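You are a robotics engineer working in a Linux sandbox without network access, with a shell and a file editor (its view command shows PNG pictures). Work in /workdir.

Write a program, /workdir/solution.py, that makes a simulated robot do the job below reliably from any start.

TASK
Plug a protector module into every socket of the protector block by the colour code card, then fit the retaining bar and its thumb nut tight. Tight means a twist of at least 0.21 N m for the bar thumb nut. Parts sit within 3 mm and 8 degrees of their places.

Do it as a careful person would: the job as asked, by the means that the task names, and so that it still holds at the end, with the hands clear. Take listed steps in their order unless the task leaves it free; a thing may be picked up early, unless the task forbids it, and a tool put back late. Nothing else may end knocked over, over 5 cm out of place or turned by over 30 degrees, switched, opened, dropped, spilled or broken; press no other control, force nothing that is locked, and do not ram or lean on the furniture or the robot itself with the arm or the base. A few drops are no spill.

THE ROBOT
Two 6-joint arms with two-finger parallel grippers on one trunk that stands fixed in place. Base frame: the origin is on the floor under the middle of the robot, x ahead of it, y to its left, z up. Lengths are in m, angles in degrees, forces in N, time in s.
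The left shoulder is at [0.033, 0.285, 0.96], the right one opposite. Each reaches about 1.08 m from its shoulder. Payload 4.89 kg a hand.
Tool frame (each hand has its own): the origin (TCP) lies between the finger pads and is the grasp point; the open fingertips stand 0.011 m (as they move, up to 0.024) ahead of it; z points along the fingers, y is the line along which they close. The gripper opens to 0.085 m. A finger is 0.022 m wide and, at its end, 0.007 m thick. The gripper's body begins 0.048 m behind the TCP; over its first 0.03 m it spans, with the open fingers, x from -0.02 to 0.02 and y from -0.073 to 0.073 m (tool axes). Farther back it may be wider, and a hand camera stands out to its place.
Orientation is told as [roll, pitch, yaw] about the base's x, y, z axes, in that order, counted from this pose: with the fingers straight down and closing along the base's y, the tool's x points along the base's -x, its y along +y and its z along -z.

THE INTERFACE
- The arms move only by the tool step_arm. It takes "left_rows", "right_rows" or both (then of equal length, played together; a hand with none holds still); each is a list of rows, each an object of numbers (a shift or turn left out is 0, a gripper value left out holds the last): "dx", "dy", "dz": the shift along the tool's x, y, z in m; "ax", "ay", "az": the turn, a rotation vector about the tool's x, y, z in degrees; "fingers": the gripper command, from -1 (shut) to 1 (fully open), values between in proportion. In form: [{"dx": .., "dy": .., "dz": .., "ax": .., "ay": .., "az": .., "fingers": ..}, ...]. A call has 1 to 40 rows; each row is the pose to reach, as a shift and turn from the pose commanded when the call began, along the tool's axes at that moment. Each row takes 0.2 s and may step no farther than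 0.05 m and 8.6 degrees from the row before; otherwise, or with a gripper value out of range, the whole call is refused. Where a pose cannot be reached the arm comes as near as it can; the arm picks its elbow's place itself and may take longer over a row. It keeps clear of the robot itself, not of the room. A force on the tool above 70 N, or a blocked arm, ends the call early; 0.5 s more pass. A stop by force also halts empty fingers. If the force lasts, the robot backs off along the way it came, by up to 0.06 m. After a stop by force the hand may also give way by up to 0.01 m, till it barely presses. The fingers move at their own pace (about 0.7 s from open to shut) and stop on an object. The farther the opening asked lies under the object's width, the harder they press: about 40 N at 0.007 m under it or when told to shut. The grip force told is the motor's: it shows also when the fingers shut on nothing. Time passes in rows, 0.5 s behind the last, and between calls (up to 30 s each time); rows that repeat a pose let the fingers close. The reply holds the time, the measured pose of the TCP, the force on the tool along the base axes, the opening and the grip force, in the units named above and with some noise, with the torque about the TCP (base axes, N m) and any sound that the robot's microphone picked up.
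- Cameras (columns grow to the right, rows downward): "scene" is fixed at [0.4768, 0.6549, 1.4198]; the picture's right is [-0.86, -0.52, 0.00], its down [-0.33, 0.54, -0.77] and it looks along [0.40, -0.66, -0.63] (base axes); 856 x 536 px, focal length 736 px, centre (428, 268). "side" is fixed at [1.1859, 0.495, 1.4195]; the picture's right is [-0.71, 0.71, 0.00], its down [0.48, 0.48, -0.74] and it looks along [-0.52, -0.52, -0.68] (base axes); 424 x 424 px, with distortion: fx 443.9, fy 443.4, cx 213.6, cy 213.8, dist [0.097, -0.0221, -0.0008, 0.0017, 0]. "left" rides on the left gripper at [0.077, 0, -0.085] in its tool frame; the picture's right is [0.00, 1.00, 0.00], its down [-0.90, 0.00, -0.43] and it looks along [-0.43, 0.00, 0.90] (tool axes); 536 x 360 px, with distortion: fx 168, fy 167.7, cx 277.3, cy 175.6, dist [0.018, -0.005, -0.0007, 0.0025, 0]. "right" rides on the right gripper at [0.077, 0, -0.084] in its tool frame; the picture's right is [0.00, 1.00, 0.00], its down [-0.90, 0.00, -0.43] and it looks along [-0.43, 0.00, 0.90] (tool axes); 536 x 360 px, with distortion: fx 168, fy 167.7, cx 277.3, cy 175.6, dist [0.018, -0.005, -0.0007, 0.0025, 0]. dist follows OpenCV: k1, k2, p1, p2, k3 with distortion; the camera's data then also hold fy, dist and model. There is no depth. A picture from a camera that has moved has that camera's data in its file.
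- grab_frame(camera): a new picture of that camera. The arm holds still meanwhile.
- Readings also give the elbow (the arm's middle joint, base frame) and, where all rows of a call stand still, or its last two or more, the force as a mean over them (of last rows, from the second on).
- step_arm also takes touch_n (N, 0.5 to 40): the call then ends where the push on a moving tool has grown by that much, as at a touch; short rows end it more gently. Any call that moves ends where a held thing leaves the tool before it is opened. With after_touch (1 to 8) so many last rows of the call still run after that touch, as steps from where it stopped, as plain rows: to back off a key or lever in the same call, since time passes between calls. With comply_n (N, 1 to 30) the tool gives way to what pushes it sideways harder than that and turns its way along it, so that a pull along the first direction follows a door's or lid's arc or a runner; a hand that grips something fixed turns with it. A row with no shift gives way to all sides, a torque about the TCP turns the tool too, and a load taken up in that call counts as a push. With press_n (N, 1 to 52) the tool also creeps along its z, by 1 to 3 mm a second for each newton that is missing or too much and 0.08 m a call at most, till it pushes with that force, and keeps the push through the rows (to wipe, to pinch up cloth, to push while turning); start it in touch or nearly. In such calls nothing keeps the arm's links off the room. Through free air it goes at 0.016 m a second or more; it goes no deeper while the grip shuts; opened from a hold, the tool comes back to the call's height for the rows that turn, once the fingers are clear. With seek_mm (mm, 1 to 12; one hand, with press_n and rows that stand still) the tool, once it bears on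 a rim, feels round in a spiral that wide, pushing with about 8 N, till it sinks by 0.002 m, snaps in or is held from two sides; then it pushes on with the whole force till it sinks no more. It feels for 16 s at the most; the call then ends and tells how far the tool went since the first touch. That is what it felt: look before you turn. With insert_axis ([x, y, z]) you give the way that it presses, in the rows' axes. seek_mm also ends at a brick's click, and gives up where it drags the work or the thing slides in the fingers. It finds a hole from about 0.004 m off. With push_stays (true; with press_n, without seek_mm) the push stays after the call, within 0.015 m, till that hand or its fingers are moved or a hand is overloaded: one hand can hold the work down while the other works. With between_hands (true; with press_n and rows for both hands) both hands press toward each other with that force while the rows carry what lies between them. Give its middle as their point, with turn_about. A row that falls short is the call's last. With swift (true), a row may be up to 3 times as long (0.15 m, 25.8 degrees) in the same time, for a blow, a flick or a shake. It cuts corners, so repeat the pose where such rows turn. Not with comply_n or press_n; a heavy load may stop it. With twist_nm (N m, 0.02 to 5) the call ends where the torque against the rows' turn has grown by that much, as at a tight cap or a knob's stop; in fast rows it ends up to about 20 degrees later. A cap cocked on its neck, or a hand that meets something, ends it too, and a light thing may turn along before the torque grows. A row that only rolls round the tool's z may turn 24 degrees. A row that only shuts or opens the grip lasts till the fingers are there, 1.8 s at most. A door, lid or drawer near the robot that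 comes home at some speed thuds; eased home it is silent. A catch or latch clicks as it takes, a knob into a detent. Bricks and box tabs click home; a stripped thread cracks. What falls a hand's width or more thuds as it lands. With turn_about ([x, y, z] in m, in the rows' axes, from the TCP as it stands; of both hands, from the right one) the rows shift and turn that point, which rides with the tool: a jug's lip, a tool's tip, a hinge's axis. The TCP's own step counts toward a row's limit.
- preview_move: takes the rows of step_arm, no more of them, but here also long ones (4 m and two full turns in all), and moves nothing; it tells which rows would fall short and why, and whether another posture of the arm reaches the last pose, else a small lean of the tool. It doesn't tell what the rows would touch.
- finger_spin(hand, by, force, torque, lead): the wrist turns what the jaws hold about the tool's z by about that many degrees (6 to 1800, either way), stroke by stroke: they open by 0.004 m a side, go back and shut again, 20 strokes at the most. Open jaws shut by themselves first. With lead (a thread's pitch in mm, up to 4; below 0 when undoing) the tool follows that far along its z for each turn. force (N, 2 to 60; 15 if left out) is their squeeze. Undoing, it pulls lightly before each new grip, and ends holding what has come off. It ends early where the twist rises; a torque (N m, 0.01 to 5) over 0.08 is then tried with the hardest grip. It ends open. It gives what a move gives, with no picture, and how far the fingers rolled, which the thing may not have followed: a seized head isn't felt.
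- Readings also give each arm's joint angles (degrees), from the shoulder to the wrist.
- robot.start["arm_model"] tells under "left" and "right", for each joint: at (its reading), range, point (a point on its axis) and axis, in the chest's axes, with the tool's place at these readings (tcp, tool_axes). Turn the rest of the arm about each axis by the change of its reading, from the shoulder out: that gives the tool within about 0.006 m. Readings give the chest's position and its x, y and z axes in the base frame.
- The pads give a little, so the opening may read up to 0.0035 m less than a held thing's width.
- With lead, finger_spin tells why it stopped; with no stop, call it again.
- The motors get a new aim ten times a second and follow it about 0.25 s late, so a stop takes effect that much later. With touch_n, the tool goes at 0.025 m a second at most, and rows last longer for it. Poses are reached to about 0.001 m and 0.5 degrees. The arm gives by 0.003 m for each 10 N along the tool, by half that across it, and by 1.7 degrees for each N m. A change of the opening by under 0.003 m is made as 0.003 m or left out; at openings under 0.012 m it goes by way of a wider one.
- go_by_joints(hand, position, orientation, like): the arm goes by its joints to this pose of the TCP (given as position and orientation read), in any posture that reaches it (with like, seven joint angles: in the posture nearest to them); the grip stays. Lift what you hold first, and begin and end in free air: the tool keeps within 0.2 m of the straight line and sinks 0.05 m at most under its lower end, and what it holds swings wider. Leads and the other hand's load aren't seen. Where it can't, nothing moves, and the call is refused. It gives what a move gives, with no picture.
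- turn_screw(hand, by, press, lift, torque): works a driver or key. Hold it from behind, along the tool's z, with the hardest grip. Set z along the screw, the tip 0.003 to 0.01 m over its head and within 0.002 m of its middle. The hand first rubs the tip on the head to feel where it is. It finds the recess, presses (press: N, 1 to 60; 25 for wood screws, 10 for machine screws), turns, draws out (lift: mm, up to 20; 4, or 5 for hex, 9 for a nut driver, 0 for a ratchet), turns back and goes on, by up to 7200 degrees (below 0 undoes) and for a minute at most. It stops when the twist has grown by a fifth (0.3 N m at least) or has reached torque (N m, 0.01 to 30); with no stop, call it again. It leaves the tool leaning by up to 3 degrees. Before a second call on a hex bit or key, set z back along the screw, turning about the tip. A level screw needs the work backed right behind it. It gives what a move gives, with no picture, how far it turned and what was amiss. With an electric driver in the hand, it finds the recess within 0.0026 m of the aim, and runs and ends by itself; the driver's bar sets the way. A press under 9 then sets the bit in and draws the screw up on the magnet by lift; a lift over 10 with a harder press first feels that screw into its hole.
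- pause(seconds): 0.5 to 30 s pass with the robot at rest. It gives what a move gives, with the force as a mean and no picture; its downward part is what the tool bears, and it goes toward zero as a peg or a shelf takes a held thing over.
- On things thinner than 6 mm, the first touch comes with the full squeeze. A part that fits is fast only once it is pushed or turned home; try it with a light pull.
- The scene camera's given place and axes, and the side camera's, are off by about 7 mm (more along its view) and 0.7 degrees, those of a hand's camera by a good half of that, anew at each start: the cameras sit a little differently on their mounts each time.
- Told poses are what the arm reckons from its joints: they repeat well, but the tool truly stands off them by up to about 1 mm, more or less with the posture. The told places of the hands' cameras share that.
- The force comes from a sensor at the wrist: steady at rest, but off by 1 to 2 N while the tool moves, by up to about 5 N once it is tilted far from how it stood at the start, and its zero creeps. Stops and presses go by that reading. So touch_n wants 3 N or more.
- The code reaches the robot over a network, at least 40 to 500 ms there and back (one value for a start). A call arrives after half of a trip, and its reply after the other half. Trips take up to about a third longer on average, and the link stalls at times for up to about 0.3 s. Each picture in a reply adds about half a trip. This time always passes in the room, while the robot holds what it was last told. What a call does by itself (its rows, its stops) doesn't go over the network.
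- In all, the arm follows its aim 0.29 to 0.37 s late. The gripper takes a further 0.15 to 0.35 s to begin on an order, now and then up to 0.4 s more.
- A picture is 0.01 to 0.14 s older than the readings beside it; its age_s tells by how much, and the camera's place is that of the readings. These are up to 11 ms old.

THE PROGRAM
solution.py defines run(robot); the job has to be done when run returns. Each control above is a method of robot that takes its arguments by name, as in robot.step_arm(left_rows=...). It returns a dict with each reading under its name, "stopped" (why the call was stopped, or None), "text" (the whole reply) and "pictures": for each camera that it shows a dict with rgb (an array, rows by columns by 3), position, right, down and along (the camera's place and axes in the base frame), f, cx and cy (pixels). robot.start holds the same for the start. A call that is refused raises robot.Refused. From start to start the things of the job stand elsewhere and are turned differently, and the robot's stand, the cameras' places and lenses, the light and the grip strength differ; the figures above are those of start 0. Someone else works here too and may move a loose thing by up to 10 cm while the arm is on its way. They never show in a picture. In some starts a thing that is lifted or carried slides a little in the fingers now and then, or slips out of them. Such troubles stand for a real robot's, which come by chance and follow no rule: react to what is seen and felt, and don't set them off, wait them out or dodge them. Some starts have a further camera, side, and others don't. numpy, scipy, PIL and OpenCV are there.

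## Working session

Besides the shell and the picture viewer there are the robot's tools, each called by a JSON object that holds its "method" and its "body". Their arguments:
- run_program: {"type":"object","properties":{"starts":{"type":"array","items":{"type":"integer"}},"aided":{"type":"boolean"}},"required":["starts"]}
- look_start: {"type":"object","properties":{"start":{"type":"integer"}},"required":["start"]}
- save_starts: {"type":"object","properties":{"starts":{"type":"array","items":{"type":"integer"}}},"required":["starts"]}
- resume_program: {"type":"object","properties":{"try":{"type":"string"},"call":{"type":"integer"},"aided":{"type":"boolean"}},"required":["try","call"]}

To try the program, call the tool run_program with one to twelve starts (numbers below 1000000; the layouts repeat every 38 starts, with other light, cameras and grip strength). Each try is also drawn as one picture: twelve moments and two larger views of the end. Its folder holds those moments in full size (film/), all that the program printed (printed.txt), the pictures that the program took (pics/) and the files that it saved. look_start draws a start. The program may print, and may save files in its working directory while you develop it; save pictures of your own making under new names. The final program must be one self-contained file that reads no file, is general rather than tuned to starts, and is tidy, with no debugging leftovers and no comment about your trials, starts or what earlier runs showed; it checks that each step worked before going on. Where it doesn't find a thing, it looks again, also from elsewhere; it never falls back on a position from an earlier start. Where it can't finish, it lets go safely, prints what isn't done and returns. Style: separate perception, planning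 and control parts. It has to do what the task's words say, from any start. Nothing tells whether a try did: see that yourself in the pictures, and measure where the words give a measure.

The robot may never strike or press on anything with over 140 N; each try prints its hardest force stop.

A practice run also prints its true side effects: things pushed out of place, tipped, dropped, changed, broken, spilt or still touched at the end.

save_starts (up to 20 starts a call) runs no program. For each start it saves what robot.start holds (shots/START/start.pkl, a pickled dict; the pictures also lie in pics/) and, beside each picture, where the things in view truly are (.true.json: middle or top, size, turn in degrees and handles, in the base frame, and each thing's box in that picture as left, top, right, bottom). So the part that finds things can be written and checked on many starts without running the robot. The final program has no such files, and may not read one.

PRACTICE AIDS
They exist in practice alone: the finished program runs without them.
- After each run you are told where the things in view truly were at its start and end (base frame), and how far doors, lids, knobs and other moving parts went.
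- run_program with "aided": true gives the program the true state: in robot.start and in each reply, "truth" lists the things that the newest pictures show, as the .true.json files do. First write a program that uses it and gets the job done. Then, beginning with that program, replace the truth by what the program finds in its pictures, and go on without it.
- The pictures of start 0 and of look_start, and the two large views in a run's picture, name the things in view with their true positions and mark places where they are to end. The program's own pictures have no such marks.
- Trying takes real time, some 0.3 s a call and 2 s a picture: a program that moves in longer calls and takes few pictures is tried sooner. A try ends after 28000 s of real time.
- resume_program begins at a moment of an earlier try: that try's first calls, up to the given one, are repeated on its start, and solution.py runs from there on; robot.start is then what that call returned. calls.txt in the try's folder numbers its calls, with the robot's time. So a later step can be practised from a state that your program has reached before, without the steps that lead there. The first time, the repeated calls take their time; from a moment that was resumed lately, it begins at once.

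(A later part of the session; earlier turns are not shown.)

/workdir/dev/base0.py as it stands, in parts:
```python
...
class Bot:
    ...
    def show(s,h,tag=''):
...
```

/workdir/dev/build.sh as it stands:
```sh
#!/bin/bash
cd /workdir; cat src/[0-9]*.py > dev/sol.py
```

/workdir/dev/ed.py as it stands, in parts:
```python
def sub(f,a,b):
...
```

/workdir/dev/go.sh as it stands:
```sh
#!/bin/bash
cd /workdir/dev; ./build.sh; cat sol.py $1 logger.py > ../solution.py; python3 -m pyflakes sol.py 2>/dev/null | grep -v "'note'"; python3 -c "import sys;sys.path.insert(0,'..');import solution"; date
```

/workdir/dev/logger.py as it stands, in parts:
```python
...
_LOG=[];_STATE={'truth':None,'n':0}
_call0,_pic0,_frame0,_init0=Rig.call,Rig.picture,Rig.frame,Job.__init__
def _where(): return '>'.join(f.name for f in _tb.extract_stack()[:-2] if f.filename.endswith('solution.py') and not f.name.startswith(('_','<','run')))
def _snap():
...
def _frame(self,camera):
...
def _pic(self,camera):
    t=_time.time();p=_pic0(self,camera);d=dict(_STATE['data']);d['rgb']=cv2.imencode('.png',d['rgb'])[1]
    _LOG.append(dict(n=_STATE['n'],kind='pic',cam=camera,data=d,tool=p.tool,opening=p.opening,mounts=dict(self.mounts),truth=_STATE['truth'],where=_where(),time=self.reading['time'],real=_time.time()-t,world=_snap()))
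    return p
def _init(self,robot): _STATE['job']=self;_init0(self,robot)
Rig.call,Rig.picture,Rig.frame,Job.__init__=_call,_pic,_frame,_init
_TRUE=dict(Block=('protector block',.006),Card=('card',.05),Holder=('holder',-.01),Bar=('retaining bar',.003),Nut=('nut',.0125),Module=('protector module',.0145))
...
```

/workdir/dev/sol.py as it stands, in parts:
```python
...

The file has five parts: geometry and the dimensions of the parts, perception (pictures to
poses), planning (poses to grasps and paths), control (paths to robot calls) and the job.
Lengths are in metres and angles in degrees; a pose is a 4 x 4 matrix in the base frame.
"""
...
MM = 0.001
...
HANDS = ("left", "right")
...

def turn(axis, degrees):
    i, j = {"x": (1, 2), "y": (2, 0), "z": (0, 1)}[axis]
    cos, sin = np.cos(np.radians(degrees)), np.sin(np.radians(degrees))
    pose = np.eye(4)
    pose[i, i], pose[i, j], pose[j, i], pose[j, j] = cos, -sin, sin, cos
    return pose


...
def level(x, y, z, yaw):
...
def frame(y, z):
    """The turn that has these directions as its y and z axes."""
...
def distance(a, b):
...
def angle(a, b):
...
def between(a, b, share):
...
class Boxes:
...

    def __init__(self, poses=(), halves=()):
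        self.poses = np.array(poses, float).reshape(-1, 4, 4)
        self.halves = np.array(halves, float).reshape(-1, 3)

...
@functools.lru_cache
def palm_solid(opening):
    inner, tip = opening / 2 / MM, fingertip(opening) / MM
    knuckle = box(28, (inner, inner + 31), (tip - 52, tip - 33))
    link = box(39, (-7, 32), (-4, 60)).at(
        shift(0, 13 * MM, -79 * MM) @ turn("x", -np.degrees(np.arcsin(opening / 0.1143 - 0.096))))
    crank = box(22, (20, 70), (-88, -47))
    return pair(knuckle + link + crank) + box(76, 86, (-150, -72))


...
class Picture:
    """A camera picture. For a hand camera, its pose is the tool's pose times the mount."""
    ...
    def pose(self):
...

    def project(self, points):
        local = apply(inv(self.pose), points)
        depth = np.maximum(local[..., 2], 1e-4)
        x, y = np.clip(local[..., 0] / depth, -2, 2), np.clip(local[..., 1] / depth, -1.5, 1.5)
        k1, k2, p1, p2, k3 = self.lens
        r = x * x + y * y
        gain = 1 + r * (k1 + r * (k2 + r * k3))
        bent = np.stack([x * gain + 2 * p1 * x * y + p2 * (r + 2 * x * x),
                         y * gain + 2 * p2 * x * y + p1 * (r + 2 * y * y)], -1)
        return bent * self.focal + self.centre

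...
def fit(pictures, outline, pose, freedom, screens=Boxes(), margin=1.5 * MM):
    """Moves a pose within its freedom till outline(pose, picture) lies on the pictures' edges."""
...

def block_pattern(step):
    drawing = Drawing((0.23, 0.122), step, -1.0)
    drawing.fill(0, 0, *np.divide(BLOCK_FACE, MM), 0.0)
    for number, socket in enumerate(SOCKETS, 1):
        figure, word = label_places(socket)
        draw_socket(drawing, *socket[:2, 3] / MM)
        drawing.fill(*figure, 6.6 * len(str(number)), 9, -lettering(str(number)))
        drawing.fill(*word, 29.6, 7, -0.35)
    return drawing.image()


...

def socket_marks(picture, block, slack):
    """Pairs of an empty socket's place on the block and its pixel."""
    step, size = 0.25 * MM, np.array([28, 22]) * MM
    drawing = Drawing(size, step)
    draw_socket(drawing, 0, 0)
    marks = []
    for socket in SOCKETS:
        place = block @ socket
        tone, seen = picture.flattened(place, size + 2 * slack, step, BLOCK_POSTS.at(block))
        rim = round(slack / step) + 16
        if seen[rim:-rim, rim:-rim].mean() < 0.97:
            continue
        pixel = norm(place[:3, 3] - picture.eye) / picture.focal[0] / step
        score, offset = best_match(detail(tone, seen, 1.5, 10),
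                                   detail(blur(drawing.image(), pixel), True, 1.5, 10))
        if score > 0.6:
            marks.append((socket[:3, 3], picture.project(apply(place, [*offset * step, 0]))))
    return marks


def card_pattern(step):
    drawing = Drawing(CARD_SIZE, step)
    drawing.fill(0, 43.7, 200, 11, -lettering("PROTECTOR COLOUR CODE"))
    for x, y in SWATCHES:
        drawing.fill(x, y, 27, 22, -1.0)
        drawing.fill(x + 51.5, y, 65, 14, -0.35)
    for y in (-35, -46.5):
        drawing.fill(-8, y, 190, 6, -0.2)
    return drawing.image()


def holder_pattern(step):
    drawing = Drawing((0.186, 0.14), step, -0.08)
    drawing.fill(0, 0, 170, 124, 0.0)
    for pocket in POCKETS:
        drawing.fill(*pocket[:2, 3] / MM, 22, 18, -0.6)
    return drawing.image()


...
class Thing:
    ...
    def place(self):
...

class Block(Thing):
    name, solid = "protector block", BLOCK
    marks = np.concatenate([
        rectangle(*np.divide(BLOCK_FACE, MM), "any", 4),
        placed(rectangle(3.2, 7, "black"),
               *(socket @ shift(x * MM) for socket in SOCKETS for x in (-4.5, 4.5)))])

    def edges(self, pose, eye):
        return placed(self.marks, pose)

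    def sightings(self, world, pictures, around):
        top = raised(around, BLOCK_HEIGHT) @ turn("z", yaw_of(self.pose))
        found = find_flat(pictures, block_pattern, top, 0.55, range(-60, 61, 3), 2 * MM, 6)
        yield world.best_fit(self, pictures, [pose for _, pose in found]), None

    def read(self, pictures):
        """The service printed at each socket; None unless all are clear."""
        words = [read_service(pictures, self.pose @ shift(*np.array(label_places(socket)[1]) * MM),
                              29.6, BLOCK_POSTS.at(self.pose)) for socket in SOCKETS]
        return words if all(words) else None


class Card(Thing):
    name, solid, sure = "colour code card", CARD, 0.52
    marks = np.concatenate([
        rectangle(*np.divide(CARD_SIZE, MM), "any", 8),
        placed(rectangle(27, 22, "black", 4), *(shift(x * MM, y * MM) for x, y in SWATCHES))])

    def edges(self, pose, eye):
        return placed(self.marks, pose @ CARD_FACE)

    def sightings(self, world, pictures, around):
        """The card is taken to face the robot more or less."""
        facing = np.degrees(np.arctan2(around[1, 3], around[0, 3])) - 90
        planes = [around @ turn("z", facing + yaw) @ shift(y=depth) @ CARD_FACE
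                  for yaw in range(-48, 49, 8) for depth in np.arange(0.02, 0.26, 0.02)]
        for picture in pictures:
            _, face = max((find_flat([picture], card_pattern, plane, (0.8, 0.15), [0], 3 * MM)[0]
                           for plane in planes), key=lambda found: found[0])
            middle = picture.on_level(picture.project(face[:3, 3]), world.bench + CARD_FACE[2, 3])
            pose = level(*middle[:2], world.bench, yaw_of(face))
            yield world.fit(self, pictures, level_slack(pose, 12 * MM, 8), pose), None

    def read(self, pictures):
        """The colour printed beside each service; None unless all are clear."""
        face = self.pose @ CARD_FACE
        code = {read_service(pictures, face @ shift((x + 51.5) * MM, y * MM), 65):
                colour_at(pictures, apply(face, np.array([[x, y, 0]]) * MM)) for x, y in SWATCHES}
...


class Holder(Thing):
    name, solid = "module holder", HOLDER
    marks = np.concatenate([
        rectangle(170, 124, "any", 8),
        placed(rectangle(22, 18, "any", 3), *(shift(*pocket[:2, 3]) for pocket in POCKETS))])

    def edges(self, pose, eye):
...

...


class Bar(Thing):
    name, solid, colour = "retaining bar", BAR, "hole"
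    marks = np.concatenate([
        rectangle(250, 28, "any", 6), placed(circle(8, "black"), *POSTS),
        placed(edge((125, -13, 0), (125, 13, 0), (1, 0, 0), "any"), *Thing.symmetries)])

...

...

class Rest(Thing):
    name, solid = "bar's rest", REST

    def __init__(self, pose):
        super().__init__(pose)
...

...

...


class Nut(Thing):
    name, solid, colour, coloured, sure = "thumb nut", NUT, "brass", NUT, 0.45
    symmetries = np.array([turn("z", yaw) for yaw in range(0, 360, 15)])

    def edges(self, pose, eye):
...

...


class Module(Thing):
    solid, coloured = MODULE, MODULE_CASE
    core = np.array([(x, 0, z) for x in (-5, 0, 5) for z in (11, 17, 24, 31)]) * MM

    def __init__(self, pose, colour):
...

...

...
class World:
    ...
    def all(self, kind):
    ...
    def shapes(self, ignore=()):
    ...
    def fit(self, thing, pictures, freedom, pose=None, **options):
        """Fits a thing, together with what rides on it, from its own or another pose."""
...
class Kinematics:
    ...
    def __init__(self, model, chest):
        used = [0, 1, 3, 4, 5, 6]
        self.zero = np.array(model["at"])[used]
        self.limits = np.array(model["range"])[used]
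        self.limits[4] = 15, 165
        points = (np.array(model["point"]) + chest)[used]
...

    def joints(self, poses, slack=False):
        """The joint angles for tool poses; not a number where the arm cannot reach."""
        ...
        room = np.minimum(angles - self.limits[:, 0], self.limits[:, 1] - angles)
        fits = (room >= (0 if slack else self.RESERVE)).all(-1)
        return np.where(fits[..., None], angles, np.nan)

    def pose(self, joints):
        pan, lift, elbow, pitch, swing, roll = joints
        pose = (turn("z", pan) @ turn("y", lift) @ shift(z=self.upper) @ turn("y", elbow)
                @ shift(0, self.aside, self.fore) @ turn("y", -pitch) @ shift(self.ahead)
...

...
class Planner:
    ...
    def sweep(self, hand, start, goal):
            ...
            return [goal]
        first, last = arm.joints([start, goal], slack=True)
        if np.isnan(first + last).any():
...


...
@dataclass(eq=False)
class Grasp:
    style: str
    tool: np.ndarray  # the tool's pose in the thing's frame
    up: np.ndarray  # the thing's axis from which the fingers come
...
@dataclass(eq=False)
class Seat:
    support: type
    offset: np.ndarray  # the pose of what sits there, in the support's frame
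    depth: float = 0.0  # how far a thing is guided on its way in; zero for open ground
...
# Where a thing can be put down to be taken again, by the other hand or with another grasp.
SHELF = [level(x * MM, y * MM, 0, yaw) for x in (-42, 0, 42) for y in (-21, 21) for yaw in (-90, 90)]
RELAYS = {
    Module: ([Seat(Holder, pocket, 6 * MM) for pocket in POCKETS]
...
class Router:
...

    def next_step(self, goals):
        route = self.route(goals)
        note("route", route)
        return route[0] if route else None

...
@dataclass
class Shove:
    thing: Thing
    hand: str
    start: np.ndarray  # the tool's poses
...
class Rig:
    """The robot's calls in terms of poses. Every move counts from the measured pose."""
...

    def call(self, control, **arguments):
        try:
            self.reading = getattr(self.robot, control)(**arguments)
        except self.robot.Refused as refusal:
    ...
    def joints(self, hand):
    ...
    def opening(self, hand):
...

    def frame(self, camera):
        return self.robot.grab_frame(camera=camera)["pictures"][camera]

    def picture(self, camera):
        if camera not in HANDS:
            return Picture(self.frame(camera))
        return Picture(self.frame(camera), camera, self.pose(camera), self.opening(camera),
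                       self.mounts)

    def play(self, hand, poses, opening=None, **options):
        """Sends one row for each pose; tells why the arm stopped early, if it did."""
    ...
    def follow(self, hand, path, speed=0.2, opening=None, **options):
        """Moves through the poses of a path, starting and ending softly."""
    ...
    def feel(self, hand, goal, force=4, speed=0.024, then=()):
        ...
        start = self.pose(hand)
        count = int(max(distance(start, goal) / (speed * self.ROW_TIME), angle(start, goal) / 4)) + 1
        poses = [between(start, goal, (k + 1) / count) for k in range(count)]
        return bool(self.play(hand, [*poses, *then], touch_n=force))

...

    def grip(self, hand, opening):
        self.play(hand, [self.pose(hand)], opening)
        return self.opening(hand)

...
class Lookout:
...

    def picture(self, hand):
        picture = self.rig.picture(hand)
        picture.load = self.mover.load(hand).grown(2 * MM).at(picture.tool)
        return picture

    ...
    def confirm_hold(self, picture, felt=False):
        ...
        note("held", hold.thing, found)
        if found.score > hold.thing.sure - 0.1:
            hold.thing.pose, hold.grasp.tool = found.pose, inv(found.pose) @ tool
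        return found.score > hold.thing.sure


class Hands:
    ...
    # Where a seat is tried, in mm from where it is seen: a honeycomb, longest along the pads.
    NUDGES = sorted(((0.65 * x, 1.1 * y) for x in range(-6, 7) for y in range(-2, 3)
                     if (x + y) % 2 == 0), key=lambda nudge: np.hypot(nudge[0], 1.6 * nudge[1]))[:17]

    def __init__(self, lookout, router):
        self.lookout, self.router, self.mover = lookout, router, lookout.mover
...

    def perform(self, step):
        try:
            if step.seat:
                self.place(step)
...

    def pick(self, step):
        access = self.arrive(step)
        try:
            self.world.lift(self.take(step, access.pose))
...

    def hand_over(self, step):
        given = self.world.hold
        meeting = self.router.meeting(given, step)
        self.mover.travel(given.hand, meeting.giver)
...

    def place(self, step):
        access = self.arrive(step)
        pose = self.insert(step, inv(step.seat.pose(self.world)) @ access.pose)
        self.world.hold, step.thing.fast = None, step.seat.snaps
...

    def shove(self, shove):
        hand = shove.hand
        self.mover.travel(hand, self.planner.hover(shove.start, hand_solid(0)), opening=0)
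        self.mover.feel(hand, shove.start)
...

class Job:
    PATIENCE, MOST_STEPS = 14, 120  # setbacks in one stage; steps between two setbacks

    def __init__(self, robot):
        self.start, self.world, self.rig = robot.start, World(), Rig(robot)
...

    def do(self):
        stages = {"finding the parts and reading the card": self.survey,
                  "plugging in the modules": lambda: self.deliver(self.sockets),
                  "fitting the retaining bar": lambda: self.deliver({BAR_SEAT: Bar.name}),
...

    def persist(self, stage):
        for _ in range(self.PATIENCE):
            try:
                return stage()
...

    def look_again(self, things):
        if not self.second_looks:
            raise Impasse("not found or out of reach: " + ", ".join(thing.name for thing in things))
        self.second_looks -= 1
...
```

```bash
cd /workdir/dev; cat ed.py; python3 - <<'E'
from ed import *
sub('62','''        if found.score > hold.thing.sure - 0.1:
            hold.thing.pose, hold.grasp.tool = found.pose, inv(found.pose) @ tool
        return found.score > hold.thing.sure
''','''        plain = found.score > hold.thing.sure - 0.1
        if plain:
            hold.thing.pose, hold.grasp.tool = found.pose, inv(found.pose) @ tool
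        return plain
''')
sub('22','''def socket_marks(picture, block, slack):
    """Pairs of an empty socket's place on the block and its pixel."""''','''def socket_marks(picture, block, reach):
    """Pairs of an empty socket's place on the block and its pixel, looked for within a reach."""''')
sub('22','size + 2 * slack, step','size + 2 * reach, step')
sub('22','rim = round(slack / step) + 16','rim = round(reach / step) + 16')
sub('40','''    def joints(self, poses, slack=False):''','''    def joints(self, poses, reserve=RESERVE):''')
sub('40','''        fits = (room >= (0 if slack else self.RESERVE)).all(-1)
        return np.where(fits[..., None], angles, np.nan)''','''        return np.where((room >= reserve).all(-1, keepdims=True), angles, np.nan)''')
sub('42','slack=True','reserve=0')
sub('44','''SHELF = [level(x * MM, y * MM, 0, yaw) for x in (-42, 0, 42) for y in (-21, 21) for yaw in (-90, 90)]''','''SHELF = [level(x * MM, y * MM, 0, yaw)
         for x in (-42, 0, 42) for y in (-21, 21) for yaw in (-90, 90)]''')
sub('60','''        count = int(max(distance(start, goal) / (speed * self.ROW_TIME), angle(start, goal) / 4)) + 1
        poses = [between(start, goal, (k + 1) / count) for k in range(count)]
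''','''        rows = max(distance(start, goal) / (speed * self.ROW_TIME), angle(start, goal) / 4)
        poses = [between(start, goal, share) for share in np.linspace(0, 1, int(rows) + 2)[1:]]
''')
sub('64','''    NUDGES = sorted(((0.65 * x, 1.1 * y) for x in range(-6, 7) for y in range(-2, 3)
                     if (x + y) % 2 == 0), key=lambda nudge: np.hypot(nudge[0], 1.6 * nudge[1]))[:17]
''','''    NUDGES = sorted(
        ((0.65 * x, 1.1 * y) for x in range(-6, 7) for y in range(-2, 3) if (x + y) % 2 == 0),
        key=lambda nudge: np.hypot(nudge[0], 1.6 * nudge[1]))[:17]
''')
sub('60','''    def frame(self, camera):
        return self.robot.grab_frame(camera=camera)["pictures"][camera]

    def picture(self, camera):
        if camera not in HANDS:
            return Picture(self.frame(camera))
        return Picture(self.frame(camera), camera, self.pose(camera), self.opening(camera),
                       self.mounts)
''','''    def picture(self, hand):
        data = self.robot.grab_frame(camera=hand)["pictures"][hand]
        return Picture(data, hand, self.pose(hand), self.opening(hand), self.mounts)
''')
s=open('logger.py').read()
s=s.replace("_call0,_pic0,_frame0,_init0=Rig.call,Rig.picture,Rig.frame,Job.__init__","_call0,_init0=Rig.call,Job.__init__")
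s=s.replace("p=_pic0(self,camera);","p=Picture(_frame(self,camera),camera,self.pose(camera),self.opening(camera),self.mounts);")
s=s.replace("Rig.call,Rig.picture,Rig.frame,Job.__init__=_call,_pic,_frame,_init","Rig.call,Rig.picture,Job.__init__=_call,_pic,_init")
open('logger.py','w').write(s)
E
cat > final.sh <<'E'
#!/bin/bash
cd /workdir/dev; ./build.sh; grep -vE '^\s*note\(' sol.py > ../solution.py; cd ..; python3 -m pyflakes solution.py; python3 -c "import solution"; awk 'length>100{print FILENAME": "FNR}' solution.py; wc -l solution.py; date
E
chmod +x final.sh; ./final.sh
cd /workdir; python3 - <<'E'
import ast,re,collections
src=open('solution.py').read();T=ast.parse(src)
words=collections.Counter(re.findall(r'[A-Za-z_]\w*',re.sub(r'""".*?"""|#[^\n]*','',src,flags=re.S)))
for n in ast.walk(T):
    if isinstance(n,(ast.FunctionDef,ast.ClassDef)):
        if words[n.name]<2: print('unused',n.name)
        if isinstance(n,ast.FunctionDef):
            names={x.id for x in ast.walk(n) if isinstance(x,ast.Name)}
            for a in n.args.args+n.args.kwonlyargs:
                if a.arg not in names and a.arg!='self': print('unused arg',n.name,a.arg)
    if isinstance(n,ast.Name) and isinstance(n.ctx,ast.Store) and words[n.id]<2: print('unused name',n.id)
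    if isinstance(n,ast.Attribute) and isinstance(n.ctx,ast.Store) and words[n.attr]<2: print('unused attr',n.attr)
print([ (n.name,n.end_lineno-n.lineno+1) for n in ast.walk(T) if isinstance(n,(ast.FunctionDef,ast.ClassDef)) and not ast.get_docstring(n) and n.end_lineno-n.lineno>=5 and n.name!='__init__'])
E
grep -n "options" solution.py; python3 -m pycodestyle --max-line-length=100 solution.py 2>&1 | head
```

```text
def sub(f,a,b):
    import glob
    f=glob.glob(f'/workdir/src/{f}*.py')[0] if f[0].isdigit() else f
    s=open(f).read();assert s.count(a)==1,(f,a,s.count(a));open(f,'w').write(s.replace(a,b))
def cut(f,a,b,new):
    "replace from a up to (not including) b"
    import glob
    f=glob.glob(f'/workdir/src/{f}*.py')[0] if f[0].isdigit() else f
    s=open(f).read();assert s.count(a)==1,(f,a,s.count(a));i=s.index(a);j=s.index(b,i+1) if b else len(s);open(f,'w').write(s[:i]+new+s[j:])
2481 solution.py
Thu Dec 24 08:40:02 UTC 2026
unused __add__
unused arg sightings world
unused arg sightings pictures
unused arg sightings around
unused arg edges eye
unused arg edges eye
unused arg edges eye
unused arg edges eye
unused arg edges pose
unused arg edges eye
unused attr zero
[('turn', 6), ('palm_solid', 7), ('block_pattern', 9), ('card_pattern', 9), ('holder_pattern', 6), ('Block', 20), ('Card', 27), ('Holder', 14), ('Bar', 36), ('Rest', 12), ('Nut', 16), ('Module', 43), ('Grasp', 9), ('Seat', 12), ('Shove', 6), ('Job', 135), ('project', 10), ('sightings', 8), ('sightings', 12), ('put', 6), ('pose', 7), ('call', 7), ('perform', 11), ('pick', 13), ('hand_over', 14), ('place', 6), ('shove', 10), ('do', 16), ('persist', 7), ('look_again', 7)]
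1216:    def fit(self, thing, pictures, freedom, pose=None, **options):
1227:                   self.shapes(group), **options)
1460:            exact=True, **options):
1474:                            exact and not roll, **options))
1859:    def play(self, hand, poses, opening=None, **options):
1870:            stopped = self.call("step_arm", **{f"{hand}_rows": rows}, **options)
1876:    def follow(self, hand, path, speed=0.2, opening=None, **options):
1887:        return self.play(hand, poses, opening, **options)
python3.13: No module named pycodestyle
python3.13: No module named pyflakes
```

```bash
cd /workdir/dev; grep -n "zero" *.py | grep -v "^sol.py" | grep "\.zero" | head -3; python3 - <<'E'
from ed import *
sub('40','''        self.zero = np.array(model["at"])[used]
''','')
sub('40','''        used = [0, 1, 3, 4, 5, 6]
        self.limits = np.array(model["range"])[used]
        self.limits[4] = 15, 165
''','''        used = [0, 1, 3, 4, 5, 6]  # the model's third joint is fixed
        self.limits = np.array(model["range"])[used]
        self.limits[4] = 15, 165  # clear of the straight wrist
''')
sub('40','''    def pose(self, joints):
''','''    def pose(self, joints):
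        """The tool's pose for joint angles."""
''')
sub('25','''    def fit(self, thing, pictures, freedom, pose=None, **options):''','''    def fit(self, thing, pictures, freedom, pose=None):''')
sub('25','''                   self.shapes(group), **options)''','''                   self.shapes(group))''')
sub('60','''    def follow(self, hand, path, speed=0.2, opening=None, **options):''','''    def follow(self, hand, path, speed, opening=None):''')
sub('60','''        return self.play(hand, poses, opening, **options)''','''        return self.play(hand, poses, opening)''')
sub('60','''    def call(self, control, **arguments):
''','''    def call(self, control, **arguments):
        """Makes a call and keeps its readings and sounds; tells why it stopped, if it did."""
''')
sub('60','''    def grip(self, hand, opening):
''','''    def grip(self, hand, opening):
        """Sends the fingers to an opening; gives the opening at which they stop."""
''')
sub('10','''def turn(axis, degrees):
''','''def turn(axis, degrees):
    """The pose for a turn about the axis "x", "y" or "z"."""
''')
sub('15','''def palm_solid(opening):
''','''def palm_solid(opening):
    """The gripper's body and the linkage that carries the fingers."""
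''')
sub('20','''    def project(self, points):
''','''    def project(self, points):
        """The pixels at which points of the base frame show."""
''')
sub('22','''def block_pattern(step):
''','''def block_pattern(step):
    """The block's top face: sockets, their numbers, and a smudge for each service word."""
''')
sub('22','''def card_pattern(step):
''','''def card_pattern(step):
    """The card's face: its title, four swatches, and smudges for the rest of the print."""
''')
sub('22','''def holder_pattern(step):
''','''def holder_pattern(step):
    """The holder's top face with its twelve pockets."""
''')
sub('25','''class Block(Thing):
''','''class Block(Thing):
    """Twelve sockets, each labelled with a service, and three posts for the bar."""

''')
sub('25','''class Card(Thing):
''','''class Card(Thing):
    """Tells the colour of module for each service."""

''')
sub('25','''class Holder(Thing):
''','''class Holder(Thing):
    """Has the modules in its pockets; its top also serves as a shelf."""

''')
sub('25','''class Bar(Thing):
''','''class Bar(Thing):
    """A flat bar with a hole for each of the block's posts."""

''')
sub('25','''class Rest(Thing):
''','''class Rest(Thing):
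    """Lies hidden under the waiting bar and slides with it."""

''')
sub('25','''class Nut(Thing):
''','''class Nut(Thing):
    """Goes on the stud of the block's middle post."""

''')
sub('25','''class Module(Thing):
''','''class Module(Thing):
    """Stands in a pocket of the holder or lies loose; it fits a socket either way round."""

''')
sub('44','''class Grasp:
''','''class Grasp:
    """A way to pinch a thing."""
''')
sub('44','''class Seat:
''','''class Seat:
    """A place for a thing on the block or on the holder."""
''')
sub('44','''    def next_step(self, goals):
        route = self.route(goals)
''','''    def next_step(self, goals):
        """The first step of the cheapest route; None if there is no route."""
        route = self.route(goals)
''')
sub('46','''class Shove:
''','''class Shove:
    """A push that slides a thing over the ground."""
''')
sub('64','''    def perform(self, step):
''','''    def perform(self, step):
        """Does a step. One that fails is made dearer for the router."""
''')
sub('64','''    def pick(self, step):
''','''    def pick(self, step):
        """Grasps a thing and lifts it."""
''')
sub('64','''    def hand_over(self, step):
''','''    def hand_over(self, step):
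        """Takes the held thing out of the other hand."""
''')
sub('64','''    def place(self, step):
''','''    def place(self, step):
        """Puts the held thing in a seat and lets go."""
''')
sub('64','''    def shove(self, shove):
''','''    def shove(self, shove):
        """Slides a thing along with shut fingers; it then has to be looked for anew."""
''')
sub('70','''class Job:
''','''class Job:
    """Does the stages of the task in order, each checked before the next begins."""

''')
sub('70','''    def do(self):
''','''    def do(self):
        """Works as far as it can, tells what is not done, and ends with the hands clear."""
''')
sub('70','''    def persist(self, stage):
''','''    def persist(self, stage):
        """Takes a stage up again, from how things then stand, after each setback."""
''')
sub('70','''    def look_again(self, things):
''','''    def look_again(self, things):
        """Has the things looked for once more, where no step can be found for any of them."""
''')
sub('10','''The file has five parts: geometry and the dimensions of the parts, perception (pictures to
poses), planning (poses to grasps and paths), control (paths to robot calls) and the job.
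''','''The hand cameras find the parts and read the card and the sockets' labels. Each part is then
brought to its seat, by way of the other hand or the holder where it needs a new grasp, and is
checked there by touch, sound and sight. A part that slips or is moved is looked for again.

The file has five parts: geometry and the dimensions of the parts, perception (pictures to
poses), planning (poses to grasps and paths), control (paths to robot calls) and the job.
''')
E
./final.sh; cp /workdir/solution.py /workdir/dev/final_v1.py; grep -n "note\b\|truth\|open(" /workdir/solution.py
```

```text
g1.py:10:  x=np.r_[np.zeros(6),0.780,0.152,0.772,0,0.034,0.019]
g1.py:13:  t=np.zeros((121,141),np.float32);cv2.rectangle(t,(70-58,60-43),(70+58,60+43),-.5,2)
lg.py:36:        r=least_squares(f,np.zeros(9),x_scale=.005,loss='soft_l1');e=f(r.x)
2521 solution.py
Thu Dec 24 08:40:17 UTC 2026
python3.13: No module named pyflakes
```

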